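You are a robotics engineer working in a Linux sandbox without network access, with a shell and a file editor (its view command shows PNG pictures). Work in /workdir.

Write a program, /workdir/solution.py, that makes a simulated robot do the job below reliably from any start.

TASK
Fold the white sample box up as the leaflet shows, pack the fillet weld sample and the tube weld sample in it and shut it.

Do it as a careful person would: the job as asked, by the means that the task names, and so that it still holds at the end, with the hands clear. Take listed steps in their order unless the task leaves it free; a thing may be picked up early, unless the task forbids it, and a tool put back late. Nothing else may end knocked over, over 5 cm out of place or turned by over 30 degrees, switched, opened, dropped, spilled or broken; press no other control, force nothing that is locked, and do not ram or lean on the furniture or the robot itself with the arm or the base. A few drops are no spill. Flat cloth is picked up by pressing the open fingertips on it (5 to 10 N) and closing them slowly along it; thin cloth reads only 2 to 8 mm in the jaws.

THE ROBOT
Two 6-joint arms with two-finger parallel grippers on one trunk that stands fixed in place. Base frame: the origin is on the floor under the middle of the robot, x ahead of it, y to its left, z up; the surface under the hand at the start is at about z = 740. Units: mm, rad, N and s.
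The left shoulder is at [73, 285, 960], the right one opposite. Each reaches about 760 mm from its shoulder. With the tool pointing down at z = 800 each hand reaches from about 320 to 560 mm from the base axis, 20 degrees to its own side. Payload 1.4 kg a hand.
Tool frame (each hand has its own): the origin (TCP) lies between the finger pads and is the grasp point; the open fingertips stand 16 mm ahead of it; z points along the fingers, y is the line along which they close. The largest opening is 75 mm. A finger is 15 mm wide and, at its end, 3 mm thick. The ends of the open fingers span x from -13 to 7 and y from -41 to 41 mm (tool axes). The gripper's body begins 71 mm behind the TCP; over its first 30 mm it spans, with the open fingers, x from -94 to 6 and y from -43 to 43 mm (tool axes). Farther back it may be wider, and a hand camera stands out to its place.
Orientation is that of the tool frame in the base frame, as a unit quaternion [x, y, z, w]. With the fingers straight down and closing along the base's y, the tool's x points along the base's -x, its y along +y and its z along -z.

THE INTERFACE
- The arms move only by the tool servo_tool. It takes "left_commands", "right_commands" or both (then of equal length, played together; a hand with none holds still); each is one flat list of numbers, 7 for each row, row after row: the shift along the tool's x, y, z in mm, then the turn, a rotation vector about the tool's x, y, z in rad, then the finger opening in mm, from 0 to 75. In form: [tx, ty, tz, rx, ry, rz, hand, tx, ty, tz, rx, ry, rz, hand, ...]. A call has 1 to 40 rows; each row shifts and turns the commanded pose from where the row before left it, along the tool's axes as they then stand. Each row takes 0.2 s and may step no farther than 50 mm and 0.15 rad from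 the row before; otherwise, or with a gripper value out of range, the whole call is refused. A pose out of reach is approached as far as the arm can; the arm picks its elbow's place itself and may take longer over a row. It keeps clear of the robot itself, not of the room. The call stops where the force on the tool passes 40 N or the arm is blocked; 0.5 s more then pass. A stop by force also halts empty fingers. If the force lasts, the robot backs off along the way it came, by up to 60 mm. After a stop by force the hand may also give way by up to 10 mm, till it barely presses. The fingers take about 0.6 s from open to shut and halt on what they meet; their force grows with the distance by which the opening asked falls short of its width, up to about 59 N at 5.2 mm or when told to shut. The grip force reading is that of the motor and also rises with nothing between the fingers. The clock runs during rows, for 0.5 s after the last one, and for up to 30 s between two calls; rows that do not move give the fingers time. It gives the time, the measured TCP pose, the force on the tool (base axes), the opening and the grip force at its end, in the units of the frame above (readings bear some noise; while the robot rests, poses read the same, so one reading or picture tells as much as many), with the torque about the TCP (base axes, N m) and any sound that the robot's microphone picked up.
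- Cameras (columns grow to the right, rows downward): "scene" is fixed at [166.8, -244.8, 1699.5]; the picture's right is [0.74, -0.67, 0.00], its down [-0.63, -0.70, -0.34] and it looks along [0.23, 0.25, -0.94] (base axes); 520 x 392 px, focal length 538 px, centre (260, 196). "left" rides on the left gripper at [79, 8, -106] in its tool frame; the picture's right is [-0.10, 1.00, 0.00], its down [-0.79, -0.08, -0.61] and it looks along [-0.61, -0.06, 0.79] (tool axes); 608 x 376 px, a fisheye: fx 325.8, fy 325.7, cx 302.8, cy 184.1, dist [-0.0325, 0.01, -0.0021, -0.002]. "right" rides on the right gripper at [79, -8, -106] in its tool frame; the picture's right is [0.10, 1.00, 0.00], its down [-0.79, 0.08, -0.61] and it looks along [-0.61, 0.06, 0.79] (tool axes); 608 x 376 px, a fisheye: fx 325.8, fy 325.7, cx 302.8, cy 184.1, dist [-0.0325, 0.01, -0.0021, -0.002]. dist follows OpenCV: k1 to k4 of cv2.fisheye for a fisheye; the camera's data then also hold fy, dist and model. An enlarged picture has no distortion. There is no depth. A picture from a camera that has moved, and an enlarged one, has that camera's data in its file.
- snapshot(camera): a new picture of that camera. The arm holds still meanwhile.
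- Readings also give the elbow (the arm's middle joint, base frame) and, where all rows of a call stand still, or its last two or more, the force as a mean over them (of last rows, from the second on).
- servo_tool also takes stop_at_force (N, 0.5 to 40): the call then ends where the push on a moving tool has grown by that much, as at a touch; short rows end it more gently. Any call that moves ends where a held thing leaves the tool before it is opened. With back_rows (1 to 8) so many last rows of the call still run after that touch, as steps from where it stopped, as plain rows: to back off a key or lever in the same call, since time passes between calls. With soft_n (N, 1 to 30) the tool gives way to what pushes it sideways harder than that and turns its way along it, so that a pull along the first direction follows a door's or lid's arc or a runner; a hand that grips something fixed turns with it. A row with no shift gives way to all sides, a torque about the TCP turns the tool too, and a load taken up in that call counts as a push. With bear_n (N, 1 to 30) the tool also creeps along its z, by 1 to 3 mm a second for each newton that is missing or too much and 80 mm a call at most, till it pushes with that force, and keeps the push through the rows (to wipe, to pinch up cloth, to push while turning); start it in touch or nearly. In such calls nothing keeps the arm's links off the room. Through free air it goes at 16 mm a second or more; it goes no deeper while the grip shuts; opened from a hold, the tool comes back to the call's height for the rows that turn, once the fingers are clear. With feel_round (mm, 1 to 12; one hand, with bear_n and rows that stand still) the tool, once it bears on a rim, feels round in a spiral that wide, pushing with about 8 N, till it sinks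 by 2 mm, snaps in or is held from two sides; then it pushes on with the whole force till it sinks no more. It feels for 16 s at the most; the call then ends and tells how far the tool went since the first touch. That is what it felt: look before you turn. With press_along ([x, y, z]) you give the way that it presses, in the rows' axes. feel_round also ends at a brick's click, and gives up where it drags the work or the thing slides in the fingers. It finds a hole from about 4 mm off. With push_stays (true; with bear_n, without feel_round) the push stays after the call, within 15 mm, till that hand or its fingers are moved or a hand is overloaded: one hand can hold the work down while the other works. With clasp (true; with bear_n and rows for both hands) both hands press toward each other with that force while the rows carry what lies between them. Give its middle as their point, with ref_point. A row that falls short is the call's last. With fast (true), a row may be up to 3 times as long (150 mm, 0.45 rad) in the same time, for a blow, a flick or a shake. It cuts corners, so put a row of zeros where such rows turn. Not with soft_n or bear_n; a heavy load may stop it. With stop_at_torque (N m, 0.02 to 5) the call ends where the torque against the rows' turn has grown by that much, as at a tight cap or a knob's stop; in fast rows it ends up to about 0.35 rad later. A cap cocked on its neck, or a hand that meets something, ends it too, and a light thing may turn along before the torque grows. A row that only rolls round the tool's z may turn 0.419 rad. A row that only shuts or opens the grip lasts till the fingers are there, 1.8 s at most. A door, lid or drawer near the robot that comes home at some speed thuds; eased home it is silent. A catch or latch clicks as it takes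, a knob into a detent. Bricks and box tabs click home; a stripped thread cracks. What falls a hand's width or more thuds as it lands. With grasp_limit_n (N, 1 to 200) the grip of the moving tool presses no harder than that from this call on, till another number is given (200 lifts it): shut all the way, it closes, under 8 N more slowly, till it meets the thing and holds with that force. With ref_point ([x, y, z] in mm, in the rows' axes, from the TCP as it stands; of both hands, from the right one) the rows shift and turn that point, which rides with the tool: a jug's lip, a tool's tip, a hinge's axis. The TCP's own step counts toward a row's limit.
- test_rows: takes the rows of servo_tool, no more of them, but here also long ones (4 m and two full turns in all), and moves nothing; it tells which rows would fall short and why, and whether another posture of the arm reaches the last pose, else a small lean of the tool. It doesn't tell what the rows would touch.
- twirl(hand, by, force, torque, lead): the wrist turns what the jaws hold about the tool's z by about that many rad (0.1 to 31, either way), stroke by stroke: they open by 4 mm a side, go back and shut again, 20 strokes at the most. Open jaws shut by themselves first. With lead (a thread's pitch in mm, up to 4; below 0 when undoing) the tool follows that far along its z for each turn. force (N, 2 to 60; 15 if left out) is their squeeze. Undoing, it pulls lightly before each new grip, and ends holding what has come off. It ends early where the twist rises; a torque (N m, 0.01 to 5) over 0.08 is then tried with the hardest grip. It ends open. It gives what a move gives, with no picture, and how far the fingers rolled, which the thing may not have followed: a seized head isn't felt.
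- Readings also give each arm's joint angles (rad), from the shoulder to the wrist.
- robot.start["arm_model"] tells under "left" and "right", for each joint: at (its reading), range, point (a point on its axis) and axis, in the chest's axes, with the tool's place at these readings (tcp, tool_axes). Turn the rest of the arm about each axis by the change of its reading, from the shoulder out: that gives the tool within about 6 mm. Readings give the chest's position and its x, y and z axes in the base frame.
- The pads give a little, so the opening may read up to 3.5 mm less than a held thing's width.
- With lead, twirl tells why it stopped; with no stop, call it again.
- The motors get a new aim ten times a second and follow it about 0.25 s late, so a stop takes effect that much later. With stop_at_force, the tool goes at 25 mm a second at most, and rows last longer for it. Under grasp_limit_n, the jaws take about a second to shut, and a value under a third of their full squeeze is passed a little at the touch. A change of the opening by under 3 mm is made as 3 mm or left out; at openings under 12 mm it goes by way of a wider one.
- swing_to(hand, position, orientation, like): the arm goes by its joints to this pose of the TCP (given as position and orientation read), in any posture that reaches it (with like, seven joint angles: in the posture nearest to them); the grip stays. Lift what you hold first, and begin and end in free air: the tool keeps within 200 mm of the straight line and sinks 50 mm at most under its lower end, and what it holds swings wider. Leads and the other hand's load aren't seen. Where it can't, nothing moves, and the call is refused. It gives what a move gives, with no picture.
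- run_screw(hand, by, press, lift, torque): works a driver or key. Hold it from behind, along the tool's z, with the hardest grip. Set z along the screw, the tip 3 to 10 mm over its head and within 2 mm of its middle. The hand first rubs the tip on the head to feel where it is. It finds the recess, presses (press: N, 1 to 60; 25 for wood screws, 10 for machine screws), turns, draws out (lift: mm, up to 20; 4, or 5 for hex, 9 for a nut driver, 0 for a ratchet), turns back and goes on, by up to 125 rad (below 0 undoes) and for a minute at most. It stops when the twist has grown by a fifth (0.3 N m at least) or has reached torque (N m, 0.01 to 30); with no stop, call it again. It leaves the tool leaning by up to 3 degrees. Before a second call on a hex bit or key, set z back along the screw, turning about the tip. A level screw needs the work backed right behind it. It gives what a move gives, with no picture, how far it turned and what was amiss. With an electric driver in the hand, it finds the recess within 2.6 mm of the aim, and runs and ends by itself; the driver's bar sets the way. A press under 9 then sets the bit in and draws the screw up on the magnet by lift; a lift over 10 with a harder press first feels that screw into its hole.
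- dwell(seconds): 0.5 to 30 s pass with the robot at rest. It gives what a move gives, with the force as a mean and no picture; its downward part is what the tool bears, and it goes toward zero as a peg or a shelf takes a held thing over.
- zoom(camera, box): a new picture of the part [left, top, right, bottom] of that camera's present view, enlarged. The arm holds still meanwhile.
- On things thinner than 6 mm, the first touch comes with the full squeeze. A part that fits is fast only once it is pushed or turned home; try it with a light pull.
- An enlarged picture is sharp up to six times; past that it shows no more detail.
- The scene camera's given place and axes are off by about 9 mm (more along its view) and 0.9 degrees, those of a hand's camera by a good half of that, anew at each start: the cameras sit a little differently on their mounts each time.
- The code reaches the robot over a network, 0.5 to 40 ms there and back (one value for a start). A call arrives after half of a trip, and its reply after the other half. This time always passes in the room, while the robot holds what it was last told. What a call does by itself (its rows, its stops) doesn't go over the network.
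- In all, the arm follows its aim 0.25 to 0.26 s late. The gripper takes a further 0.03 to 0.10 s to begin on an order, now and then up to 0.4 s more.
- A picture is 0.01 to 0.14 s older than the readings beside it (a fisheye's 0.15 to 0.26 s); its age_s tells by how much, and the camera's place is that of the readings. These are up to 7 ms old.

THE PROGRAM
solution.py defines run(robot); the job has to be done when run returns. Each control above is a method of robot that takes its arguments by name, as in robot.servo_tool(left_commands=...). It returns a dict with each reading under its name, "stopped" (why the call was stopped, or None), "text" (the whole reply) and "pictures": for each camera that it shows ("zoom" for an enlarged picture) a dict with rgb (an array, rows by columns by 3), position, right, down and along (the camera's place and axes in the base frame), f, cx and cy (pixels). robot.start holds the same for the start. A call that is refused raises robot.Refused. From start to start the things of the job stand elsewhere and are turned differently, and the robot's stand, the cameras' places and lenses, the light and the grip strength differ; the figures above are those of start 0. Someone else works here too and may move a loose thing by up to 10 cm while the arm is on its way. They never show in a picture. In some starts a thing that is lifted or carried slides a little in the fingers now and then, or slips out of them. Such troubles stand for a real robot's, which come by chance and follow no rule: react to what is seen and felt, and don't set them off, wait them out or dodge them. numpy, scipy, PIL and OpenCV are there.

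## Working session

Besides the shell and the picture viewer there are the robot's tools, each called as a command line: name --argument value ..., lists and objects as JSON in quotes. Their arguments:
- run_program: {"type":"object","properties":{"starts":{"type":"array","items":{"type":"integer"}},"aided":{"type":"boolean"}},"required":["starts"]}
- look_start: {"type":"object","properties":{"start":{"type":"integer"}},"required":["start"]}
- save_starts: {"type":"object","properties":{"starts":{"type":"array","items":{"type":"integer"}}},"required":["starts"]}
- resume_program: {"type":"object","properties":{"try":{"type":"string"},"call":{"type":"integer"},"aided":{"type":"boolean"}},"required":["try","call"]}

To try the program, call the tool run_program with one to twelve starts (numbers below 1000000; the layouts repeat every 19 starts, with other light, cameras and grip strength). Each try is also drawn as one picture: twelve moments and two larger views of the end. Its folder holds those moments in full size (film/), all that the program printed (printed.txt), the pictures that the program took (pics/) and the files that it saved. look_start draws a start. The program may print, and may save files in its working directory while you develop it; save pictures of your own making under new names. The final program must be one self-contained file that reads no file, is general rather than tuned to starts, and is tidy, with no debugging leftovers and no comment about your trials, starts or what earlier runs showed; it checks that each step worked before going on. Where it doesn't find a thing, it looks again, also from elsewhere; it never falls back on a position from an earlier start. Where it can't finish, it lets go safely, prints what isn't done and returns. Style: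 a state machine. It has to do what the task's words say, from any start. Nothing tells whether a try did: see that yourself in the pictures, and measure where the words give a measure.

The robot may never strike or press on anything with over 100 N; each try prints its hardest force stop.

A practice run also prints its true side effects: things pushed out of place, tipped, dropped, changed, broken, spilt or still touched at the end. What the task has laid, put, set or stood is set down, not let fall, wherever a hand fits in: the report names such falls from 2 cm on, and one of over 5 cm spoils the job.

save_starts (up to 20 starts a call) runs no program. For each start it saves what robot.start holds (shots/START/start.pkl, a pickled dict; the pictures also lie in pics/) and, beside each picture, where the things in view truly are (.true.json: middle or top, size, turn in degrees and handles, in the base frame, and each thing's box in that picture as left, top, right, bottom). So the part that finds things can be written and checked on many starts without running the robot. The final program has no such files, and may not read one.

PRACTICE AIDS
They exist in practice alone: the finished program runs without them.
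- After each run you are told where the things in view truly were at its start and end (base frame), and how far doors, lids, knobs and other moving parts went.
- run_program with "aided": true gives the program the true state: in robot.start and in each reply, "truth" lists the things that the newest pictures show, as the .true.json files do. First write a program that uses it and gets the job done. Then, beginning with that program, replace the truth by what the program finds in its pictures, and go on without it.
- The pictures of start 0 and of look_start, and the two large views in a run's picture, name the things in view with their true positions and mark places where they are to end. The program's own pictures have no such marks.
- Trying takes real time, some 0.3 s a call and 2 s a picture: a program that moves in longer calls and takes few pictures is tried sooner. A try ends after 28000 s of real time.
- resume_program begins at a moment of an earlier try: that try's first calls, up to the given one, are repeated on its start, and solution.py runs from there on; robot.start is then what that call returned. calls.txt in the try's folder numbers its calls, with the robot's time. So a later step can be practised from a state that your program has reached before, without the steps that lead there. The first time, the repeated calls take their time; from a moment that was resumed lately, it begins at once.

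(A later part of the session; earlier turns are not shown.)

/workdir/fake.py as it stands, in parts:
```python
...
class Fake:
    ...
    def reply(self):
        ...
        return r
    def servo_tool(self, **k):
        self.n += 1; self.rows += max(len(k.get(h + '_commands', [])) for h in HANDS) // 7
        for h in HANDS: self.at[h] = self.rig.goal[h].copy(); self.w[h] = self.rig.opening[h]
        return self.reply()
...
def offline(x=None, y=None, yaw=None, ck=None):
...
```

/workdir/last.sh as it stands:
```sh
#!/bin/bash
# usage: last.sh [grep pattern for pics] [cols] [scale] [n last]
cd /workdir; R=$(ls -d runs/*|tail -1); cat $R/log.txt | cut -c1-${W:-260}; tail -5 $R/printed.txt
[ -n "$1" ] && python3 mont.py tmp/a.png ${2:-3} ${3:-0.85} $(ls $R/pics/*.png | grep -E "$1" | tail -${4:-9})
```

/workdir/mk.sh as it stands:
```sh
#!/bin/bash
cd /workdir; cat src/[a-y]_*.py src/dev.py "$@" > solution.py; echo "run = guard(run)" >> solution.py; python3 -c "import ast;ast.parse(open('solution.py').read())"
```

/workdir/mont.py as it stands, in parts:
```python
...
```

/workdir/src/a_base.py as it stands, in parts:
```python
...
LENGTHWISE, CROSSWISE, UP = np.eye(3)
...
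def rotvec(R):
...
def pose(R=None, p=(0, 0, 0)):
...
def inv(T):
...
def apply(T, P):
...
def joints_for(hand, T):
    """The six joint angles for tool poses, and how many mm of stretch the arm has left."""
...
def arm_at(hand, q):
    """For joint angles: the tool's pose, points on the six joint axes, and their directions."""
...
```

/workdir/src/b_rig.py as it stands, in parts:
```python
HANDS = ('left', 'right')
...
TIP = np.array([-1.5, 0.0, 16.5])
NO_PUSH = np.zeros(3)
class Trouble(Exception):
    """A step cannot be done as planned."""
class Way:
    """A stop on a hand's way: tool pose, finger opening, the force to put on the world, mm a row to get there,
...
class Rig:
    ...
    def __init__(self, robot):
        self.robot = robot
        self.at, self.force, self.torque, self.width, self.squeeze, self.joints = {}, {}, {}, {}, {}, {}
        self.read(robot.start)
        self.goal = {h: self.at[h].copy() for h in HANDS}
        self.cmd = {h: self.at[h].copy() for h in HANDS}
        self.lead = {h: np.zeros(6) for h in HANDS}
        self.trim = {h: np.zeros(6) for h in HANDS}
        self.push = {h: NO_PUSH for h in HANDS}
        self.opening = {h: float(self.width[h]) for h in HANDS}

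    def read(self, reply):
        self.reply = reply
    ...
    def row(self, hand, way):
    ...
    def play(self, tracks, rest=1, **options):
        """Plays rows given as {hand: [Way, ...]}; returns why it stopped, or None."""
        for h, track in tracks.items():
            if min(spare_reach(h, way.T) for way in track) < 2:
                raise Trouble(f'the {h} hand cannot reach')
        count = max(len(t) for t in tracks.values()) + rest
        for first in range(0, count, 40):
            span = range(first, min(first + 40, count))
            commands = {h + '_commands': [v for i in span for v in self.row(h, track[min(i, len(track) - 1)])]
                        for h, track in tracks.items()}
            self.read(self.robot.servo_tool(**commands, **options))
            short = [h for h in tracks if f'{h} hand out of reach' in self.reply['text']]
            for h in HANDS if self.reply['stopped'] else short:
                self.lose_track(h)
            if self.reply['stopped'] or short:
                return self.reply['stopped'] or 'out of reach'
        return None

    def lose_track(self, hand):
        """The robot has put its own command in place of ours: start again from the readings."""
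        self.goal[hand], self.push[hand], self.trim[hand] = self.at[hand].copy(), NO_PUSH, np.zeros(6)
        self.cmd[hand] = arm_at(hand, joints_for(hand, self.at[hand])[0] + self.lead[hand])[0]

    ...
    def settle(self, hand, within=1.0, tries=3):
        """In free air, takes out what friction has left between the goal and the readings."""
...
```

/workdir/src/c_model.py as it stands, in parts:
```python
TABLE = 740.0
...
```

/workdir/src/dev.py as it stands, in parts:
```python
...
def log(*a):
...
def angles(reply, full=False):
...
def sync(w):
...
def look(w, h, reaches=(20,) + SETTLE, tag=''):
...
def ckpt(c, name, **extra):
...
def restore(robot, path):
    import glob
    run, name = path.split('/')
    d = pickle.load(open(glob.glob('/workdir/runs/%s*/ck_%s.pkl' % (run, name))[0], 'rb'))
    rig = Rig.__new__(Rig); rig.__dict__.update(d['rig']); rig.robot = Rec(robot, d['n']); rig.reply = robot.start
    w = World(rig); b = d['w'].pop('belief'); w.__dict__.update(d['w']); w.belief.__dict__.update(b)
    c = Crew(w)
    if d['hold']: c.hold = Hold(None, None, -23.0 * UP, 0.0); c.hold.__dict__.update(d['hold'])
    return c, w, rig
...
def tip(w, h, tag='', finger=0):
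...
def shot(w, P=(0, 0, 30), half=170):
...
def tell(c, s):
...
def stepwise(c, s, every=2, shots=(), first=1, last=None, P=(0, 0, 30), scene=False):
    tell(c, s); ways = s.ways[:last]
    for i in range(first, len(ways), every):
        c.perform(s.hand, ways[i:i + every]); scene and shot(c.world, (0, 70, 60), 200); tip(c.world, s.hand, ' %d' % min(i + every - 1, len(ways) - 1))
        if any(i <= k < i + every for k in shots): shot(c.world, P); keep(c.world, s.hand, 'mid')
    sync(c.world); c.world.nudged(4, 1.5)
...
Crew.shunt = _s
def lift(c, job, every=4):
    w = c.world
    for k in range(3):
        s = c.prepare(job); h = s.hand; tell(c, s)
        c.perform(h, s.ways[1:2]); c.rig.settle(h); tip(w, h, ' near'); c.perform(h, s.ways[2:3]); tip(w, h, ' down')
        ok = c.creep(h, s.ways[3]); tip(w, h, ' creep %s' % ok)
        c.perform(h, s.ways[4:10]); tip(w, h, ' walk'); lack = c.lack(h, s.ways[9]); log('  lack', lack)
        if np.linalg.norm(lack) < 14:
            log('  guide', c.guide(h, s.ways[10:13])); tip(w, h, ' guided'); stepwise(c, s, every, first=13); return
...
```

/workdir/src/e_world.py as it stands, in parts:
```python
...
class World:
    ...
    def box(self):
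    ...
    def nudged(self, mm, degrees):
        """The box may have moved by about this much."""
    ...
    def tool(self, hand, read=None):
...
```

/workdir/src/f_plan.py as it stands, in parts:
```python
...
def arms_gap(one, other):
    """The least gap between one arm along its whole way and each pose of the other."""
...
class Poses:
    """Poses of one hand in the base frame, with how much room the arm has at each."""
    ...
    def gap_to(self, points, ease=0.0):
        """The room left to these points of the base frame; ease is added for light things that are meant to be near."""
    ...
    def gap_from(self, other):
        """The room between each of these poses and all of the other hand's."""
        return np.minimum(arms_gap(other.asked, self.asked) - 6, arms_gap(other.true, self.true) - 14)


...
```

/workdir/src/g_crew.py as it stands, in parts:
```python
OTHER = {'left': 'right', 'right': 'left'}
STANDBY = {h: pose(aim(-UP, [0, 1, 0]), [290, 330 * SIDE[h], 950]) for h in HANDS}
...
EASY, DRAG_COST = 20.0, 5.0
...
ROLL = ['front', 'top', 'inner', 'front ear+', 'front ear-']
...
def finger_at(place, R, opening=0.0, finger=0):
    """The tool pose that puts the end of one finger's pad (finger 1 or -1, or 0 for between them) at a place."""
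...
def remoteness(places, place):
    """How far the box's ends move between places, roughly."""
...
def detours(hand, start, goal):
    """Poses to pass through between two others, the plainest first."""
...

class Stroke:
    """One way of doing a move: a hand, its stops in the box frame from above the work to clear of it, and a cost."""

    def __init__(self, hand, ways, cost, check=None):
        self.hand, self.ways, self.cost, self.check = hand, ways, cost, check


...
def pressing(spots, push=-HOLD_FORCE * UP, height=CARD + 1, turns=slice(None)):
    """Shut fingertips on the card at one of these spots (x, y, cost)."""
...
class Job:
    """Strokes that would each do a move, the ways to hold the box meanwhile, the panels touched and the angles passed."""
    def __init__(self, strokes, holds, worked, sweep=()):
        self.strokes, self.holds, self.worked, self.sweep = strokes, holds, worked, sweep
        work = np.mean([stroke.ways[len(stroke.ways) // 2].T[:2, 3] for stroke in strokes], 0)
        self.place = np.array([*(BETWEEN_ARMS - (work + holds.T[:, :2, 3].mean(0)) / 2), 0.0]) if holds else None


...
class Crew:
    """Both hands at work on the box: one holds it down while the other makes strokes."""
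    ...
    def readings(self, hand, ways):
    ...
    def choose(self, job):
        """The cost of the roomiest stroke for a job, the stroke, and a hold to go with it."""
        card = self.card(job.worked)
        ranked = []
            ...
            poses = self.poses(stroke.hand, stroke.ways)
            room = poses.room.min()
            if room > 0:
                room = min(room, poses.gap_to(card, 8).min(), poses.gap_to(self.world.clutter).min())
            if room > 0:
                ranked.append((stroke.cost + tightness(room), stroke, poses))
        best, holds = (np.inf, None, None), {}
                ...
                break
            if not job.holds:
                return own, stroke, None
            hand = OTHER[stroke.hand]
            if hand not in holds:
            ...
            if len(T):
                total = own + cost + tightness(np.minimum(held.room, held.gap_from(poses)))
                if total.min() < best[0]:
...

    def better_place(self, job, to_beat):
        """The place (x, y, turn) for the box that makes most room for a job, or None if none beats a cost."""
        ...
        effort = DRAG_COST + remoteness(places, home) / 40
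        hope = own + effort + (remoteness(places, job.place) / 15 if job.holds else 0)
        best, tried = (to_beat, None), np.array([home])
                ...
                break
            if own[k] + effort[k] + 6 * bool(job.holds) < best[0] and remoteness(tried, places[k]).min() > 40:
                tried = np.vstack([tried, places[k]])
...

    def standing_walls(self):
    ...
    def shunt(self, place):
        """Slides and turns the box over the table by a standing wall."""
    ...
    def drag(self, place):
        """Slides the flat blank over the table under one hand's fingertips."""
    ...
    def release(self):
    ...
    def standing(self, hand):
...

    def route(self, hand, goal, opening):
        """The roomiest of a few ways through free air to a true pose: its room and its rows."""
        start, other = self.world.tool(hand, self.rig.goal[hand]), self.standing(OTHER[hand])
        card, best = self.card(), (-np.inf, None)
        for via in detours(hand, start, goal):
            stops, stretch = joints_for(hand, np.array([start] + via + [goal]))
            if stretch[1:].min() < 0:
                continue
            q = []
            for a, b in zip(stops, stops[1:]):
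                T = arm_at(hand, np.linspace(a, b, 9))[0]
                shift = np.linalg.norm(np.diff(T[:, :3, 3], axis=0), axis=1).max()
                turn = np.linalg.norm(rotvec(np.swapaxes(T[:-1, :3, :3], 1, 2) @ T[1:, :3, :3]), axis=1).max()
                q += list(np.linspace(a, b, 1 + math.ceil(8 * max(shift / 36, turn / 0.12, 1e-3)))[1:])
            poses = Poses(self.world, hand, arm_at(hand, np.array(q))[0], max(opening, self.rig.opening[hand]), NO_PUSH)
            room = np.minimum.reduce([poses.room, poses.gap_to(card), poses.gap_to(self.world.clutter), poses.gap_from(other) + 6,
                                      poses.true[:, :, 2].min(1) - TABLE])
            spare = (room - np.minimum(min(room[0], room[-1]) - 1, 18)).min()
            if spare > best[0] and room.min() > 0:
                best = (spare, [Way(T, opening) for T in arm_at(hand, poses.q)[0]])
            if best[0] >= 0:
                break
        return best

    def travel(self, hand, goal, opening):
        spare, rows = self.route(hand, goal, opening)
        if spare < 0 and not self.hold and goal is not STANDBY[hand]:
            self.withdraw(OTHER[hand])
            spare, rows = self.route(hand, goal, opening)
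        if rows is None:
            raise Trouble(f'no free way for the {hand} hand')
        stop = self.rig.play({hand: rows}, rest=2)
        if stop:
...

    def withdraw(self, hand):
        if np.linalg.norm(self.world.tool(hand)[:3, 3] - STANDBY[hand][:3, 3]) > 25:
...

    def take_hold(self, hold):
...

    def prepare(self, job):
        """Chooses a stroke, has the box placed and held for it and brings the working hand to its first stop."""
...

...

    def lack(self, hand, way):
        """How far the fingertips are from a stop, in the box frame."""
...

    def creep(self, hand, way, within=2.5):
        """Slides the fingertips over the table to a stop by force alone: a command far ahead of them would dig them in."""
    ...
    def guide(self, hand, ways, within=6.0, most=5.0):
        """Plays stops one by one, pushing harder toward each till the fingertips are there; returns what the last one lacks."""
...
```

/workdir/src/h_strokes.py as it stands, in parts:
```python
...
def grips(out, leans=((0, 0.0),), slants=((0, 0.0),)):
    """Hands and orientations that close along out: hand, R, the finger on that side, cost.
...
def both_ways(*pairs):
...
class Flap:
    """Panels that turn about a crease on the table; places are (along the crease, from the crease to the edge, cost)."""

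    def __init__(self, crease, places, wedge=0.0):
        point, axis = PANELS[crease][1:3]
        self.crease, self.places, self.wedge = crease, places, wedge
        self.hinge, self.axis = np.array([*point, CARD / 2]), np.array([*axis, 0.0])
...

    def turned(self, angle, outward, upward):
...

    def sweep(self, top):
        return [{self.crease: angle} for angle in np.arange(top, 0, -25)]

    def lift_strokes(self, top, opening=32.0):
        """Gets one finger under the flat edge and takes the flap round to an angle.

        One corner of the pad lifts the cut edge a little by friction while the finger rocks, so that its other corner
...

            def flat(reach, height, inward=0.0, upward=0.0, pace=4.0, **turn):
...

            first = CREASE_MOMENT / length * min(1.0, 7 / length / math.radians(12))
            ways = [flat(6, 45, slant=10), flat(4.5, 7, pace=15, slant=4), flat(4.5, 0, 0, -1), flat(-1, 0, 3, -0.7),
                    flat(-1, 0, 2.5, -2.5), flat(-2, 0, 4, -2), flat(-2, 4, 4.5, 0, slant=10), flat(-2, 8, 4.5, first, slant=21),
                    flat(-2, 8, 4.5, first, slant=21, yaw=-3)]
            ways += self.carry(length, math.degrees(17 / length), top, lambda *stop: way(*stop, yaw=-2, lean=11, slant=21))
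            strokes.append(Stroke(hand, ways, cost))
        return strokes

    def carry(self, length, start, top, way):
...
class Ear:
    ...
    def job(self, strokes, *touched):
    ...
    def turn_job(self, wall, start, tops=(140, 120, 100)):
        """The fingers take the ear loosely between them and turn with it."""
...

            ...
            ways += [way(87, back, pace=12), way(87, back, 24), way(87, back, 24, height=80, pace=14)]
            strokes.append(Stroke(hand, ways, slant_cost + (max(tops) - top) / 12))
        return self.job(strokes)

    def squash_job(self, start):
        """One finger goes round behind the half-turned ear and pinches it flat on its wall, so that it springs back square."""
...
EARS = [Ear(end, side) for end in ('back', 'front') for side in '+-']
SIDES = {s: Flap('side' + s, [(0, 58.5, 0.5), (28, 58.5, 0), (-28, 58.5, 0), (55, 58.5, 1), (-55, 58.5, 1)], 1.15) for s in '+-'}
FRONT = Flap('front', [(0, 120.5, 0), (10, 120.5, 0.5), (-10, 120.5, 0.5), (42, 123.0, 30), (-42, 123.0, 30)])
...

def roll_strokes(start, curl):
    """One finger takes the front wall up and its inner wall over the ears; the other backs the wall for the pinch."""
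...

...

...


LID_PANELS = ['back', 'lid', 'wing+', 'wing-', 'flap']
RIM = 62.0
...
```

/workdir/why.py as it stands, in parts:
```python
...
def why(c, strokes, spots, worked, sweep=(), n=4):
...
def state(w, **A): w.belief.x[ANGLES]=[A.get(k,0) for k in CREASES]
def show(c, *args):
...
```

```bash
cd /workdir; python3 - <<'E'
def patch(f, rep):
    s=open(f).read()
    for a,b in rep:
        assert a in s, (f, a)
        s=s.replace(a,b)
    open(f,'w').write(s)
patch('src/b_rig.py', [
('''    def lose_track(self, hand):''','''    def could_play(self, tracks):
        """Asks the robot whether these rows are clear of its own body and within its reach; nothing moves."""
        trial, commands = copy.copy(self), {}
        vars(trial).update({name: dict(value) for name, value in vars(self).items() if isinstance(value, dict)})
        for h, track in tracks.items():
            last, rows, stride = self.cmd[h], [], math.ceil(len(track) / 40)
            for left, way in zip(range(len(track) - 1, -1, -1), track):
                opening = trial.row(h, way)[-1]
                if left % stride == 0:
                    step, last = inv(last) @ trial.cmd[h], trial.cmd[h]
                    rows += [float(v) for v in (*step[:3, 3], *rotvec(step[:3, :3]), opening)]
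            commands[h + '_commands'] = rows
        try:
            return 'would fall short' not in self.robot.test_rows(**commands)['text']
        except self.robot.Refused:
            return False

    def lose_track(self, hand):'''),
('''            self.read(self.robot.servo_tool(**commands, **options))
''','''            self.read(self.robot.servo_tool(**commands, **options))
            self.clicks += sum(line.count('click') for line in self.reply['text'].splitlines() if 'heard' in line)
'''),
('''        self.opening = {h: float(self.width[h]) for h in HANDS}
''','''        self.opening = {h: float(self.width[h]) for h in HANDS}
        self.clicks = 0
'''),
])
s=open('src/g_crew.py').read()
a=s.index('    def route(self'); b=s.index('    def withdraw(self')
s=s[:a]+'''    def route(self, hand, goal, opening):
        """The roomiest of a few ways through free air to a true pose: how much room it lacks, and its rows."""
        start, other = self.world.tool(hand, self.rig.goal[hand]), self.standing(OTHER[hand])
        card, tight = self.card(), []
        for via in detours(hand, start, goal):
            stops, stretch = joints_for(hand, np.array([start] + via + [goal]))
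            if stretch[1:].min() < 0:
                continue
            poses = Poses(self.world, hand, joint_path(hand, stops), max(opening, self.rig.opening[hand]), NO_PUSH)
            room = np.minimum.reduce([poses.room, poses.gap_to(card), poses.gap_to(self.world.clutter), poses.gap_from(other) + 6,
                                      poses.true[:, :, 2].min(1) - TABLE])
            lack = (np.minimum(min(room[0], room[-1]) - 1, 18) - room).max()
            rows = [Way(T, opening) for T in arm_at(hand, poses.q)[0]]
            if lack > 0 and room.min() > 0:
                tight.append((lack, rows))
            elif room.min() > 0 and self.rig.could_play({hand: rows}):
                return 0.0, rows
        tight.sort(key=lambda entry: entry[0])
        return next((entry for entry in tight[:8] if self.rig.could_play({hand: entry[1]})), (np.inf, None))

    def travel(self, hand, goal, opening):
        lack, rows = self.route(hand, goal, opening)
        if lack > 0 and not self.hold and goal is not STANDBY[hand]:
            self.withdraw(OTHER[hand])
            lack, rows = self.route(hand, goal, opening)
        if rows is None:
            raise Trouble(f'no free way for the {hand} hand')
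        stop = self.rig.play({hand: rows}, rest=2)
        if stop:
            raise Trouble(f'the {hand} hand was stopped on its way: {stop}')

'''+s[b:]
a=s.index('    def prepare(self'); b=s.index('    def lack(self')
s=s[:a]+'''    def arrange(self, job):
        """Chooses a stroke, and has the box placed and held for it."""
        cost, stroke, hold = self.choose(job)
        for _ in range(4):
            place = self.better_place(job, cost) if cost > EASY else None
            if place is None:
                break
            self.shunt(place) if self.standing_walls() else self.drag(place)
            cost, stroke, hold = self.choose(job)
        if stroke is None:
            raise Trouble(f'no room to work on the {job.worked[0]}')
        if not (self.hold and hold.hand == self.hold.hand and np.array_equal(hold.T, self.hold.T)):
            self.release()
            self.take_hold(hold)
        return stroke

    def prepare(self, job):
        """Brings a hand to the first stop of a stroke that the robot itself finds clear."""
        for _ in range(4):
            stroke = self.arrange(job)
            self.travel(stroke.hand, self.world.box @ stroke.ways[0].T, stroke.ways[0].opening)
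            self.world.look(stroke.hand)
            if self.rig.could_play(self.with_hold(stroke.hand, self.rig.track(stroke.hand, self.readings(stroke.hand, stroke.ways)))):
                return stroke
            job.margin += 7
        raise Trouble(f'the arms have no room at the {job.worked[0]}')

    def with_hold(self, hand, rows):
        """A hand's rows together with those in which the holding hand leans against its push."""
        if not self.hold or self.hold.hand == hand:
            return {hand: rows}
        push = self.world.box[:3, :3] @ self.hold.push
        return {hand: rows, self.hold.hand: [Way(self.hold.anchor, 0.0, push - 0.7 * row.push * [1, 1, 0]) for row in rows]}

    def perform(self, hand, ways, **options):
        """Plays stops given in the box frame."""
        rows = self.rig.track(hand, self.readings(hand, ways))
        for _ in range(3):
            stop = self.rig.play(self.with_hold(hand, rows), **options)
            if not stop:
                return
            if 'left the tool' not in stop and stop != 'out of reach':
                break
            at, width = self.rig.at[hand][:3, 3], self.rig.width[hand]
            rows = rows[np.argmin([np.linalg.norm(row.T[:3, 3] - at) + abs(row.opening - width) / 2 for row in rows]):]
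        raise Trouble(f'the {hand} hand was stopped at its work: {stop}')

'''+s[b:]
open('src/g_crew.py','w').write(s)
patch('src/g_crew.py', [
('''class Stroke:
    """One way of doing a move: a hand, its stops in the box frame from above the work to clear of it, and a cost."""

    def __init__(self, hand, ways, cost, check=None):
        self.hand, self.ways, self.cost, self.check = hand, ways, cost, check
''','''def joint_path(hand, stops):
    """Tool poses, a row apart, on the way by the joints from stop to stop."""
    q = []
    for a, b in zip(stops, stops[1:]):
        T = arm_at(hand, np.linspace(a, b, 9))[0]
        shift = np.linalg.norm(np.diff(T[:, :3, 3], axis=0), axis=1).max()
        turn = np.linalg.norm(rotvec(np.swapaxes(T[:-1, :3, :3], 1, 2) @ T[1:, :3, :3]), axis=1).max()
        q += list(np.linspace(a, b, 1 + math.ceil(8 * max(shift / 36, turn / 0.12, 1e-3)))[1:])
    return arm_at(hand, np.array(q))[0]


class Stroke:
    """One way of doing a move: a hand, a cost, and its phases, lists of stops in the box frame from above the work to clear of it."""

    def __init__(self, hand, cost, *phases):
        self.hand, self.cost, self.phases = hand, cost, phases
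        self.ways = [way for phase in phases for way in phase]
'''),
('''        self.strokes, self.holds, self.worked, self.sweep = strokes, holds, worked, sweep
''','''        self.strokes, self.holds, self.worked, self.sweep, self.margin = strokes, holds, worked, sweep, 0.0
'''),
(''' / 2), 0.0]) if holds else None''',''' / 2), 0.0])'''),
('''            room = poses.room.min()
            if room > 0:
                room = min(room, poses.gap_to(card, 8).min(), poses.gap_to(self.world.clutter).min())
            if room > 0:
                ranked''','''            room = poses.room.min() - job.margin
            if room > 0:
                room = min(room, poses.gap_to(card, 8).min(), poses.gap_to(self.world.clutter).min())
            if room > 0:
                ranked'''),
('''            if not job.holds:
                return own, stroke, None
''',''),
('held.gap_from(poses)))','held.gap_from(poses) - job.margin))'),
('''hope = own + effort + (remoteness(places, job.place) / 15 if job.holds else 0)''','''hope = own + effort + remoteness(places, job.place) / 15'''),
('+ 6 * bool(job.holds) < best[0]','+ 6 < best[0]'),
])
patch('src/f_plan.py', [('arms_gap(other.asked, self.asked) - 6,','arms_gap(other.asked, self.asked) - 10,')])

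s=open('src/h_strokes.py').read()
a=s.index('def roll_strokes'); b=s.index('LID_PANELS =')
s=s[:a]+'''PALM = np.array([-98.0, 0.0, -63.0])


def roll_job(start, curl):
    """One finger takes the front wall up and its inner wall over the ears; the other backs the wall for the pinch.

    The hand is slanted so that its palm then bears on the roll and drives the tabs into their slots."""
    strokes = []
    for hand, R, finger, cost in grips(FRONT.out, both_ways((8, 3.0)), ((22, 0.0), (-22, 0.0))):
        if R[2, 0] < 0:
            continue
        along = 48 * np.sign(R[0, 0])

        def way(y, z, opening, push=NO_PUSH, pace=8.0):
            return Way(finger_at(np.array([along, y, z]), R, opening, -finger), opening, push, pace)

        def bent(wall, inner, force, opening=66.0, off=0.0, rise=0.0, pace=6.0):
            crease = FRONT.place(0, wall, 58.3)
            edge = crease + FRONT.turned(inner, 62, 0) - [0, 7, 9]
            face = crease + FRONT.turned(inner, np.interp(inner, (105, 190, 250), (51, 48, 36)), -1.5 - np.interp(inner, (180, 270), (0, 6.7)))
            _, y, z = edge if inner < 105 else face - [0, 3 * (inner < 170), -4]
            return way(y - off, z + rise, opening or y + 84, [0, force[0], -force[1]], pace)

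        def seated(force, opening):
            return Way(finger_at(np.array([along, -77.5, 21.5]), R), opening, -force * UP, 4, PALM)

        over = [bent(start, start + curl, (0, 0), 66, 12, 50), bent(start, start + curl, (0, 0), 66, 12, pace=14)]
        over += [bent(a, a + curl + (a - start) / 4, (a / 55, 0)) for a in np.linspace(start, 85, 6)]
        over += [bent(92, *stop) for stop in ((115, (3, 1)), (135, (2.5, 2.5)), (155, (1.5, 3.3)), (175, (0.3, 3.8))) if stop[0] > 100 + curl]
        down = [bent(90, *stop) for stop in ((192, (0, 4)), (205, (1, 4), 0), (220, (2, 3.5), 0), (235, (2.5, 3), 0), (250, (2.5, 2), 0))]
        seat = [seated(force, opening) for force, opening in ((10, 14), (19, 14), (19, 0), (24, 0), (24, 13))]
        strokes.append(Stroke(hand, cost, over, down, seat, [seated(0, 13), way(-58, 26, 36.0), way(-58, 100, 36.0, pace=16)]))
    return Job(strokes, pressing([(x, y, 0.0) for x in (-35, 0, 35) for y in (15, 35, 55, 180)]), ROLL + ['side+', 'side-'],
               [{'front': 90, 'top': a, 'inner': 0} for a in (0, 45, 90, 135)])


'''+s[b:]
open('src/h_strokes.py','w').write(s)
patch('src/h_strokes.py', [
('''    def __init__(self, crease, places, wedge=0.0):''','''    def __init__(self, crease, top, places, spots, wedge=0.0):'''),
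('''        self.crease, self.places, self.wedge = crease, places, wedge''','''        self.crease, self.top, self.places, self.spots, self.wedge = crease, top, places, spots, wedge'''),
('''    """Panels that turn about a crease on the table; places are (along the crease, from the crease to the edge, cost)."""''',
'''    """Panels that turn about a crease on the table and are bent as far as top.

    Places to take their edge are (along the crease, from the crease to the edge, cost); spots to hold the box are (x, y, cost)."""'''),
('''    def sweep(self, top):
        return [{self.crease: angle} for angle in np.arange(top, 0, -25)]

    def lift_strokes(self, top, opening=32.0):
        """Gets one finger under the flat edge and takes the flap round to an angle.
''','''    def job(self, strokes):
        return Job(strokes, pressing(self.spots), self.panels, [{self.crease: angle} for angle in np.arange(self.top, 0, -25)])

    def lift_job(self, opening=32.0):
        """Gets one finger under the flat edge and takes the flap round.
'''),
('''            ways = [flat(6, 45, slant=10), flat(4.5, 7, pace=15, slant=4), flat(4.5, 0, 0, -1), flat(-1, 0, 3, -0.7),
                    flat(-1, 0, 2.5, -2.5), flat(-2, 0, 4, -2), flat(-2, 4, 4.5, 0, slant=10), flat(-2, 8, 4.5, first, slant=21),
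                    flat(-2, 8, 4.5, first, slant=21, yaw=-3)]
            ways += self.carry(length, math.degrees(17 / length), top, lambda *stop: way(*stop, yaw=-2, lean=11, slant=21))
            strokes.append(Stroke(hand, ways, cost))
        return strokes
''','''            near = [flat(6, 45, slant=10), flat(4.5, 7, pace=15, slant=4)]
            edge = [flat(4.5, 0, 0, -1), flat(-1, 0, 3, -0.7)]
            walk = [flat(-1, 0, 2.5, -2.5), flat(-2, 0, 4, -2), flat(-2, 4, 4.5, 0, slant=10), flat(-2, 8, 4.5, first, slant=21),
                    flat(-2, 8, 4.5, first, slant=21, yaw=-3)]
            carry = self.carry(length, math.degrees(17 / length), self.top, lambda *stop: way(*stop, yaw=-2, lean=11, slant=21))
            strokes.append(Stroke(hand, cost, near, edge, walk + carry[:1], carry[1:4], carry[4:]))
        return self.job(strokes)
'''),
('''            strokes.append(Stroke(hand, ways, cost))
        return Job(strokes, pressing([(x, y, 0.0) for x in (-30, 30) for y in (-40, 0, 40, 180)]), self.panels)''','''            strokes.append(Stroke(hand, cost, ways))
        return Job(strokes, pressing([(x, y, 0.0) for x in (-30, 30) for y in (-40, 0, 40, 180)]), self.panels)'''),
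('Stroke(hand, ways, slant_cost + (max(tops) - top) / 12)','Stroke(hand, slant_cost + (max(tops) - top) / 12, ways)'),
('''            strokes.append(Stroke(hand, ways, cost))
        return self.job(strokes, self.wall)''','''            strokes.append(Stroke(hand, cost, ways))
        return self.job(strokes, self.wall)'''),
('''        strokes.append(Stroke(hand, ways, cost))
    rim =''','''        strokes.append(Stroke(hand, cost, ways))
    rim ='''),
])
s=open('src/h_strokes.py').read()
a=s.index('SIDES = {'); b=s.index('PALM =')
s=s[:a]+'''SIDES = [Flap('side' + name, 153, [(0, 58.5, 0.5), (28, 58.5, 0), (-28, 58.5, 0), (55, 58.5, 1), (-55, 58.5, 1)],
              [(-s * x, y, abs(y) / 40) for x in (5, 35) for y in (-60, -30, 0, 30, 60)], 1.15) for name, s in (('+', 1), ('-', -1))]
FRONT = Flap('front', 80, [(0, 120.5, 0), (10, 120.5, 0.5), (-10, 120.5, 0.5)], [(x, y, 0.0) for x in (-25, 0, 25) for y in (-30, 10, 45)])
WINGS = [Flap('wing' + name, 166, [(233, 50.3, 0), (214, 50.3, 0.5), (252, 50.3, 0.5)],
              [(-s * x, y, 0.0) for x in (15, 40) for y in (185, 215, 250, 280)]) for name, s in (('+', 1), ('-', -1))]
TUCK = Flap('flap', 168, [(0, 48.5, 0), (36, 48.5, 0.3), (-36, 48.5, 0.3)], [(x, y, 0.0) for x in (-35, 0, 35) for y in (180, 195)])
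'''+s[b:]
open('src/h_strokes.py','w').write(s)

s=open('src/dev.py').read()
s=s[:s.index('def lift(c, job')]
s=s.replace("rig.reply = robot.start\n","rig.reply = robot.start; rig.__dict__.setdefault('clicks', 0)\n")
s+='''_perform = Crew.perform
def _p(self, hand, ways, **k):
    _perform(self, hand, ways, **k)
    if VERBOSE[0]: tip(self.world, hand, '   .')
Crew.perform = _p
VERBOSE = [False]
_prepare = Crew.prepare
def _pr(self, job):
    v, VERBOSE[0] = VERBOSE[0], False
    s = _prepare(self, job); log('JOB', job.worked[0], 'margin', job.margin, 'call', self.rig.robot.n, 't', self.rig.reply.get('time_s')); tell(self, s); VERBOSE[0] = v
    return s
Crew.prepare = _pr
'''
s=s.replace("    tell(c, s); ways = s.ways[:last]","    ways = s.ways[:last]")
open('src/dev.py','w').write(s)
s=open('fake.py').read()
s=s.replace("    def servo_tool(self","    def test_rows(self, **k): return dict(text='')\n    def servo_tool(self")
open('fake.py','w').write(s)
E
cat > src/j_steps.py <<'E'


def play(crew, job):
    """Makes a stroke that needs no feeling."""
    stroke = crew.prepare(job)
    crew.perform(stroke.hand, stroke.ways[1:])
    return stroke.hand


def lift(crew, job):
    """Takes a flat flap up by its edge, in another way each time that the finger does not get under it."""
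    for _ in range(3):
        stroke = crew.prepare(job)
        hand, (near, edge, walk, rise, carry) = stroke.hand, stroke.phases
        crew.perform(hand, near[1:])
        crew.rig.settle(hand)
        crew.perform(hand, edge[:1])
        crew.creep(hand, edge[1])
        crew.perform(hand, walk)
        if np.linalg.norm(crew.lack(hand, walk[-1])) < 14:
            crew.guide(hand, rise)
            crew.perform(hand, carry)
            break
        crew.perform(hand, [Way(pose(p=40 * UP) @ walk[-1].T, walk[-1].opening, pace=14)])
        stroke.cost += 3
    return hand


def roll(crew, job):
    """Rolls the front wall over the ears and works it down till both tabs have clicked."""
    stroke = crew.prepare(job)
    hand, (over, down, seat, leave), before = stroke.hand, stroke.phases, crew.rig.clicks
    crew.perform(hand, over[1:])
    crew.guide(hand, down, most=10.0)
    for way in (seat * 3):
        crew.perform(hand, [way], rest=3)
        if crew.rig.clicks >= before + 2:
            break
    crew.perform(hand, leave)
    return hand
E
cat > t21.py <<'E'
exec(open('/workdir/why.py').read())
c,w,rig=offline(380,0,0)
A={'side+':86,'side-':86,**{e.name:92 for e in EARS}}
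for place in [(380,90,0),(380,-90,0),(380,0,0),(400,0,25),(400,90,-25),(350,35,30),(400,160,0)]:
  w.belief.x[:3]=place[0],place[1],math.radians(place[2]); print(place)
  state(w,**A,front=30); job=roll_job(30,5); r=show(c,job)
  if r[1] is None: why(c,job.strokes,None,job.worked,n=2)
for x in job.strokes[0].ways: print(apply(x.T,TIP), round(x.opening), x.push, x.T[:3,0])
E
python3 t21.py
```

```text
(380, 90, 0)
15 r z[-4  1 -9] x[-9 -1  4] hold [  0. 180.] z[  0   0 -10] x[ 0 10  0] 0.4s
(380, -90, 0)
6 r z[-4  0 -9] x[-9  0  4] hold [  0. 180.] z[  0   0 -10] x[-9 -5  0] 0.4s
(380, 0, 0)
9 r z[-4  1 -9] x[-9 -1  4] hold [  0. 180.] z[  0   0 -10] x[-9  5  0] 0.4s
(400, 0, 25)
inf NONE 0.0s
    r z[-4  0 -9] x[-9  0  4] w66 stretch -34@0 bend -5@0 turn -44@0 turnA -40@0
    r z[-4 -1 -9] x[-9  1  4] w66 stretch -17@0 bend -5@7 turn -48@8 turnA -43@7
(400, 90, -25)
6 r z[-4  0 -9] x[-9  0  4] hold [  0. 180.] z[  0   0 -10] x[-9 -5  0] 0.5s
(350, 35, 30)
inf NONE 0.0s
    r z[-4  0 -9] x[-9  0  4] w66 bend 18@0 turn -21@0 turnA -17@0
    r z[-4 -1 -9] x[-9  1  4] w66 bend 17@24 turn -25@8 turnA -19@24
(400, 160, 0)
inf NONE 0.0s
    r z[ 4 -1 -9] x[9 1 4] w66 turn -49@0 turnA -45@0
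    r z[ 4  0 -9] x[9 0 4] w66 turn -51@0 turnA -47@0
[  48.2 -234.8  106.7] 66 [0. 0. 0.] [0.9 0.  0.4]
[  48.2 -234.8   56.7] 66 [0. 0. 0.] [0.9 0.  0.4]
[  48.2 -222.8   56.7] 66 [0.  0.5 0. ] [0.9 0.  0.4]
[  48.2 -206.4   76.9] 66 [0.  0.7 0. ] [0.9 0.  0.4]
[  48.2 -186.    93. ] 66 [0.  0.9 0. ] [0.9 0.  0.4]
[  48.2 -162.7  104.2] 66 [0.  1.1 0. ] [0.9 0.  0.4]
[  48.2 -137.6  110.1] 66 [0.  1.3 0. ] [0.9 0.  0.4]
[  48.2 -111.8  110.3] 66 [0.  1.5 0. ] [0.9 0.  0.4]
[ 48.2 -95.4 109.8] 66 [ 0.  3. -1.] [0.9 0.  0.4]
[ 48.2 -81.2  99.7] 66 [ 0.   2.5 -2.5] [0.9 0.  0.4]
[ 48.2 -71.5  85.5] 66 [ 0.   1.5 -3.3] [0.9 0.  0.4]
[ 48.2 -64.3  69. ] 66 [ 0.   0.3 -3.8] [0.9 0.  0.4]
[ 48.2 -67.4  55.8] 66 [ 0.  0. -4.] [0.9 0.  0.4]
[ 48.2 -61.6  47.4] 45 [ 0.  1. -4.] [0.9 0.  0.4]
[ 48.2 -65.2  39.8] 38 [ 0.   2.  -3.5] [0.9 0.  0.4]
[ 48.2 -69.3  34.6] 29 [ 0.   2.5 -3. ] [0.9 0.  0.4]
[ 48.2 -73.4  31.8] 21 [ 0.   2.5 -2. ] [0.9 0.  0.4]
[ 48.2 -77.5  21. ] 14 [ -0.  -0. -10.] [0.9 0.  0.4]
[ 48.2 -77.5  21. ] 14 [ -0.  -0. -19.] [0.9 0.  0.4]
[ 48.2 -77.5  21. ] 0 [ -0.  -0. -19.] [0.9 0.  0.4]
[ 48.2 -77.5  21. ] 0 [ -0.  -0. -24.] [0.9 0.  0.4]
[ 48.2 -77.5  21. ] 13 [ -0.  -0. -24.] [0.9 0.  0.4]
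[ 48.2 -77.5  21. ] 13 [0. 0. 0.] [0.9 0.  0.4]
[ 48.2 -76.   25.5] 36 [0. 0. 0.] [0.9 0.  0.4]
[ 48.2 -76.   99.5] 36 [0. 0. 0.] [0.9 0.  0.4]
```

```bash
cd /workdir; sed -i 's/for y in (15, 35, 55, 180)\]), ROLL/for y in (15, 35, 52)]), ROLL/' src/h_strokes.py; python3 t21.py | head -12
cat > exp14.py <<'E'


def run(robot):
    c, w, rig = restore(robot, '038/side-'); sync(w)
    for k, e in enumerate(EARS):
        h = play(c, e.turn_job(w.angles[e.wall], w.angles[e.name])); sync(w); w.nudged(4, 1.5); log(angles(rig.reply))
        h = play(c, e.squash_job(w.angles[e.name])); sync(w); w.nudged(4, 1.5); log(angles(rig.reply))
    ckpt(c, 'ears')
    VERBOSE[0] = True
    h = lift(c, FRONT.lift_job()); sync(w); w.nudged(4, 1.5); ckpt(c, 'front')
    h = roll(c, roll_job(w.angles['front'], w.angles['top'] + w.angles['inner'])); sync(w); ckpt(c, 'rolled'); shot(w)
E
./mk.sh exp14.py
```

```text
(380, 90, 0)
27 r z[-4  1 -9] x[-9 -1  4] hold [ 0. 35.] z[  3  -2 -10] x[-10   0  -3] 0.4s
(380, -90, 0)
19 r z[-4  0 -9] x[-9  0  4] hold [-35.  15.] z[  0  -3 -10] x[-9 -5  2] 0.4s
(380, 0, 0)
21 r z[-4  1 -9] x[-9 -1  4] hold [ 0. 35.] z[  3  -2 -10] x[-10   0  -3] 0.3s
(400, 0, 25)
inf NONE 0.0s
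    r z[-4  0 -9] x[-9  0  4] w66 stretch -34@0 bend -5@0 turn -44@0 turnA -40@0
    r z[-4 -1 -9] x[-9  1  4] w66 stretch -17@0 bend -5@7 turn -48@8 turnA -43@7
(400, 90, -25)
19 r z[-4  0 -9] x[-9  0  4] hold [-35.  15.] z[  0  -3 -10] x[-9 -5  2] 0.4s
```

resume_program --try "038_start1" --call 46 --aided true

```text
start 1: the program ran to its end; ended at 519 s after 185 calls; force stops 0; side effects: sample box is still touched; sample box inner is still touched; sample box left back ear is still touched; picture: runs/062_start1/film.png
truly, at the start (base frame, mm): white sample box middle [375.0, 14.0, 741.0], turned 35.0 degrees; fillet weld sample middle [452.0, -250.0, 749.0], turned 143.0 degrees; white sample box inside top [374.0, 16.0, 743.0], turned 35.0 degrees; tube weld sample middle [317.0, -239.0, 751.0], turned -115.0 degrees; white sample box left back ear middle [227.0, 41.0, 741.0], turned to 0.0 degrees (shut 90.0, open 0.0); white sample box back wall middle [311.0, 105.0, 741.0], turned to -0.0 degrees (shut 90.0, open 0.0); white sample box left side middle [289.0, -47.0, 741.0], turned to -0.0 degrees (shut 90.0, open 0.0); white sample box left lid wing middle [171.0, 139.0, 741.0], turned to 0.0 degrees (shut 90.0, open 0.0); white sample box lid middle [249.0, 191.0, 741.0], turned to 0.0 degrees (shut 90.0, open 0.0); white sample box right back ear middle [398.0, 163.0, 741.0], turned to 0.0 degrees (shut 90.0, open 0.0); white sample box left front ear middle [351.0, -134.0, 741.0], turned to -0.0 degrees (shut 90.0, open 0.0); white sample box right side middle [461.0, 76.0, 741.0], turned to -0.0 degrees (shut 90.0, open 0.0); white sample box front wall middle [439.0, -76.0, 741.0], turned to -0.0 degrees (shut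 90.0, open 0.0); white sample box right lid wing middle [324.0, 248.0, 741.0], turned to 0.0 degrees (shut 90.0, open 0.0); white sample box wall top middle [458.0, -102.0, 741.0], turned to -0.0 degrees (shut 90.0, open 0.0); white sample box inner wall middle [476.0, -128.0, 741.0], turned to -0.0 degrees (shut 90.0, open 0.0)
truly, at the end (base frame, mm): white sample box middle [402.0, 2.0, 741.0], turned -14.0 degrees; fillet weld sample middle [452.0, -250.0, 749.0], turned 143.0 degrees; white sample box inside top [402.0, 4.0, 743.0], turned -14.0 degrees; tube weld sample middle [274.0, -191.0, 751.0], turned -132.0 degrees; white sample box left back ear middle [369.0, 90.0, 775.0], turned to 92.2 degrees (shut 90.0, open 0.0); white sample box inner wall middle [383.0, -74.0, 820.0], turned to 42.8 degrees (shut 90.0, open 0.0); white sample box back wall middle [428.0, 110.0, 741.0], turned to 0.0 degrees (shut 90.0, open 0.0); white sample box right back ear middle [468.0, 67.0, 772.0], turned to 89.2 degrees (shut 90.0, open 0.0); white sample box wall top middle [377.0, -97.0, 799.0], turned to 30.6 degrees (shut 90.0, open 0.0); white sample box left front ear middle [331.0, -64.0, 775.0], turned to 84.5 degrees (shut 90.0, open 0.0); white sample box left side middle [322.0, 22.0, 770.0], turned to 79.7 degrees (shut 90.0, open 0.0); white sample box front wall middle [380.0, -87.0, 769.0], turned to 68.7 degrees (shut 90.0, open 0.0); white sample box right side middle [478.0, -16.0, 771.0], turned to 86.5 degrees (shut 90.0, open 0.0); white sample box right front ear middle [430.0, -85.0, 772.0], turned to 89.4 degrees (shut 90.0, open 0.0); white sample box lid middle [454.0, 212.0, 741.0], turned to -0.0 degrees (shut 90.0, open 0.0); white sample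 box left lid wing middle [363.0, 238.0, 742.0], turned to 0.1 degrees (shut 90.0, open 0.0)
truly, parts that move: white sample box left back ear turns from 90 (shut) to 0 (open) degrees: 0 at the start, -22.1 to 168.3 on the way, 92.2 at the end; white sample box back wall turns from 90 (shut) to 0 (open) degrees: -0 at the start, -0.5 to -0 on the way, 0 at the end; white sample box left side turns from 90 (shut) to 0 (open) degrees: -0 at the start, -0 to 87.2 on the way, 79.7 at the end; white sample box left lid wing turns from 90 (shut) to 0 (open) degrees: 0 at the start, 0 to 0.1 on the way, 0.1 at the end; white sample box lid turns from 90 (shut) to 0 (open) degrees: 0 at the start, 0 to 0.4 on the way, -0 at the end; white sample box right back ear turns from 90 (shut) to 0 (open) degrees: 0 at the start, -37.1 to 134.3 on the way, 89.2 at the end; white sample box left front ear turns from 90 (shut) to 0 (open) degrees: -0 at the start, -19.9 to 123 on the way, 84.5 at the end; white sample box right side turns from 90 (shut) to 0 (open) degrees: -0 at the start, -0 to 88.5 on the way, 86.5 at the end
```

```bash
cd /workdir; W=200 ./last.sh | grep -v "  look"
```

```text
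JOB back ear+ margin 0.0 call 60 t None
stroke left z[ -2  -2 -10] x[ 6  8 -3] hold [ -30. -170.] z[  0   0 -10] felt [ -0.  -0. -21.]
S+=85 S-=84 be+=59 be-=-22 fe+=-37 fe-=-20 box=374,15,742,38,0
JOB back ear+ margin 0.0 call 66 t None
stroke left z[  0   0 -10] x[ 0 10  0] hold [ -30. -170.] z[  0   0 -10] felt [ -0.  -0. -22.]
S+=88 be+=90
JOB back ear- margin 0.0 call 72 t None
stroke left z[  1   0 -10] x[-4  9  0] hold [ -30. -170.] z[  0   0 -10] felt [  0.  -0. -22.]
be-=47
  RESEED, share 0.42
JOB back ear- margin 0.0 call 88 t None
stroke right z[  0   2 -10] x[ 0 10  2] hold [ 30. 180.] z[ -3   0 -10] felt [  0.   0. -22.]
be-=93 box=375,16,742,38,0
SHUNT [350.  35.   0.]
  -> box=353,36,742,1,0
JOB front ear+ margin 0.0 call 110 t None
stroke right z[ -2   2 -10] x[ 6 -8 -3] hold [-30. 180.] z[  0   0 -10] felt [ -0.   0. -21.]
S+=82 fe+=58 box=353,35,742,1,0
JOB front ear+ margin 0.0 call 116 t None
stroke right z[  0   0 -10] x[  0 -10   0] hold [-30. 180.] z[  0   0 -10] felt [ -0.   0. -21.]
S+=88 fe+=89
SHUNT [400.   0.  15.]
  -> box=395,-5,742,14,0
JOB front ear- margin 0.0 call 138 t None
stroke right z[  1   2 -10] x[3 9 3] hold [-30. 180.] z[  0   0 -10] felt [ -0.   1. -20.]
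S-=80 fe-=66
  RESEED, share 0.49
JOB front ear- margin 0.0 call 144 t None
stroke right z[  0   0 -10] x[  0 -10   0] hold [-30. 180.] z[  0   0 -10] felt [  0.   0. -20.]
fe-=68
CKPT ears call 146 be+=89 be-=93 fe+=89 fe-=68
SHUNT [400.  35.   0.]
  -> box=399,30,742,-1,0
  RESEED, share 0.43
JOB front margin 0.0 call 166 t None
stroke right z[  0   2 -10] x[-10  -2   0] hold [ 0. 10.] z[  2  -3 -10] felt [  0.   0. -21.]
   . r tip [  -4.6 -192.3   12.5] w 33 miss [-2  1 -3] felt [ 0  1 -2] | box=399,30,741,-1,0
   . r tip [  -6.3 -192.1    4. ] w 33 miss [ 0  0 -1] felt [ 0  1 -3] | 
   . r tip [  -7.3 -185.4    4.5] w 33 miss [ 1 -5 -2] felt [ 0  2 -3] | 
   . r tip [  -2.9 -183.6   17.4] w 33 miss [ 0  1 -3] felt [ 2  3 -3] | F=5 T=2 I=2
   . r tip [  -2.9 -176.4   45. ] w 33 miss [ 0  1 -3] felt [ 1  3 -2] | F=13 T=8 I=7
   . r tip [  -2.9 -163.9   69.4] w 33 miss [ 0  2 -2] felt [ 0  3 -1] | F=24 T=10 I=9
   . r tip [  -3.2 -147.1   89.3] w 33 miss [0 4 0] felt [ 0  3 -2] | S-=77 fe-=70 F=36
   . r tip [   0.7 -184.9   90.8] w 33 miss [-4  0 -4] felt [ 1  1 -4] | S-=72 fe-=68 F=29 T=1 I=1
CKPT front call 177 S+=88 S-=72 be+=89 be-=92 fe+=89 fe-=68 F=29 I=1
SHUNT [400.   0. -15.]
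  -> S-=71 box=404,1,742,-14,0
  RESEED, share 0.43
JOB front margin 0.0 call 197 t None
stroke right z[-4  0 -9] x[-9  0  4] hold [ 0. 52.] z[  3  -2 -10] felt [ -0.   1. -21.]
   . r tip [-45.8 -63.6  79.3] w 66 miss [ -2   0 -10] felt [-1  1 -8] | S-=78 fe+=90 fe-=108 F=90 T=52 I=22 box=404,1,741,-14,0
   . r tip [-45.5 -63.8  71.9] w 66 miss [ -3  -3 -15] felt [ -2   0 -10] | fe+=95 fe-=106 T=38 I=46
   . r tip [-45.1 -64.2  68.1] w 66 miss [ -3  -3 -12] felt [ -2   0 -15] | fe+=98 T=30 I=58
   . r tip [-45.  -64.5  66.1] w 66 miss [ -3  -3 -10] felt [ -2  -1 -18] | fe+=106 T=26 I=64
   . r tip [-45.6 -54.7  64.7] w 47 miss [ -3  -6 -16] felt [ -3   0 -22] | fe+=110 T=23 I=68
   . r tip [-45.7 -55.1  64.7] w 47 miss [ -2  -6 -16] felt [ -4  -1 -22] | fe+=109
   . r tip [-45.9 -55.5  64.7] w 46 miss [ -2  -5 -16] felt [ -4  -2 -22] | fe+=105 fe-=106
   . r tip [-46.9 -59.7  64.4] w 39 miss [ -1  -5 -24] felt [ -4  -1 -23] | S-=79 fe+=102 T=21 I=71
   . r tip [-47.2 -60.7  63.8] w 39 miss [ -1  -4 -23] felt [ -5  -2 -22] | fe+=95
   . r tip [-47.8 -61.2  63.6] w 39 miss [ -1  -3 -23] felt [ -5  -2 -22] | fe+=91 fe-=104
   . r tip [-49.  -65.3  64.2] w 31 miss [  1  -3 -29] felt [ -5  -2 -23] | S+=88 T=22 box=404,2,741,-14,0
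   . r tip [-48.2 -65.1  64.6] w 31 miss [  0  -3 -29] felt [ -5  -3 -23] | fe+=90
   . r tip [-49.1 -66.2  64.2] w 31 miss [  1  -2 -29] felt [ -5  -3 -23] | fe-=104 F=90
   . r tip [-49.9 -70.   65.3] w 23 miss [  2  -3 -33] felt [ -5  -3 -23] | T=28 I=65
   . r tip [-48.3 -69.5  65.9] w 23 miss [  0  -3 -33] felt [ -5  -4 -23] | 
   . r tip [-48.5 -69.9  65.9] w 23 miss [  0  -3 -33] felt [ -5  -4 -23] | fe-=102 F=88
   . r tip [-55.4 -71.1  66.9] w 14 miss [  6  -5 -44] felt [ -8   1 -24] | F=87 T=36 I=57 box=403,2,741,-14,0
   . r tip [-65.9 -70.4  65.7] w 14 miss [ 16  -5 -42] felt [-11   0 -28] | fe-=105 F=89 T=37 I=53
   . r tip [-69.3 -73.4  65.6] w 0 miss [ 19  -2 -42] felt [-11   0 -28] | fe-=107 T=46 I=39
   . r tip [-70.6 -73.6  63. ] w 0 miss [ 20  -2 -40] felt [-12   0 -30] | fe-=108 F=90 T=48 I=36
   . r tip [-72.4 -79.2  62.2] w 13 miss [ 22   4 -39] felt [-14   0 -31] | fe+=93 I=35
   . r tip [-69.  -77.3  66.3] w 13 miss [ 19   2 -43] felt [-10   0 -27] | fe-=109
   . r tip [-71.2 -78.4  65.1] w 13 miss [ 21   3 -42] felt [-11   0 -28] | T=49
   . r tip [-71.  -73.4  65.5] w 0 miss [ 21  -2 -42] felt [-11   0 -28] | fe+=90 fe-=108 F=89 I=36
   . r tip [-72.3 -73.9  63.2] w 0 miss [ 22  -2 -40] felt [-12   0 -29] | 
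   . r tip [-73.9 -78.3  63.2] w 13 miss [ 24   3 -40] felt [-13   0 -31] | fe+=94 fe-=110 F=91 box=402,2,741,-14,0
   . r tip [-70.8 -76.8  66.4] w 13 miss [ 21   1 -43] felt [-10   0 -27] | 
   . r tip [-72.8 -77.9  64.9] w 13 miss [ 23   2 -42] felt [-10   0 -27] | 
   . r tip [-72.7 -74.   65.5] w 0 miss [ 23  -2 -42] felt [-10   0 -28] | fe+=90 fe-=109 F=89 T=50
   . r tip [-74.2 -74.4  62.5] w 0 miss [ 24  -1 -39] felt [-12   0 -30] | 
   . r tip [-75.6 -78.2  63.1] w 14 miss [ 25   3 -40] felt [-13   0 -30] | fe+=95 fe-=112 F=91 I=35
   . r tip [-46.2 -76.9 103.5] w 36 miss [-2  1 -3] felt [-1  1 -3] | S+=86 fe+=89 fe-=84 F=69 T=31 I=43
CKPT rolled call 230 S+=86 S-=80 be+=89 be-=92 fe+=89 fe-=84 F=69 T=31 I=43
```

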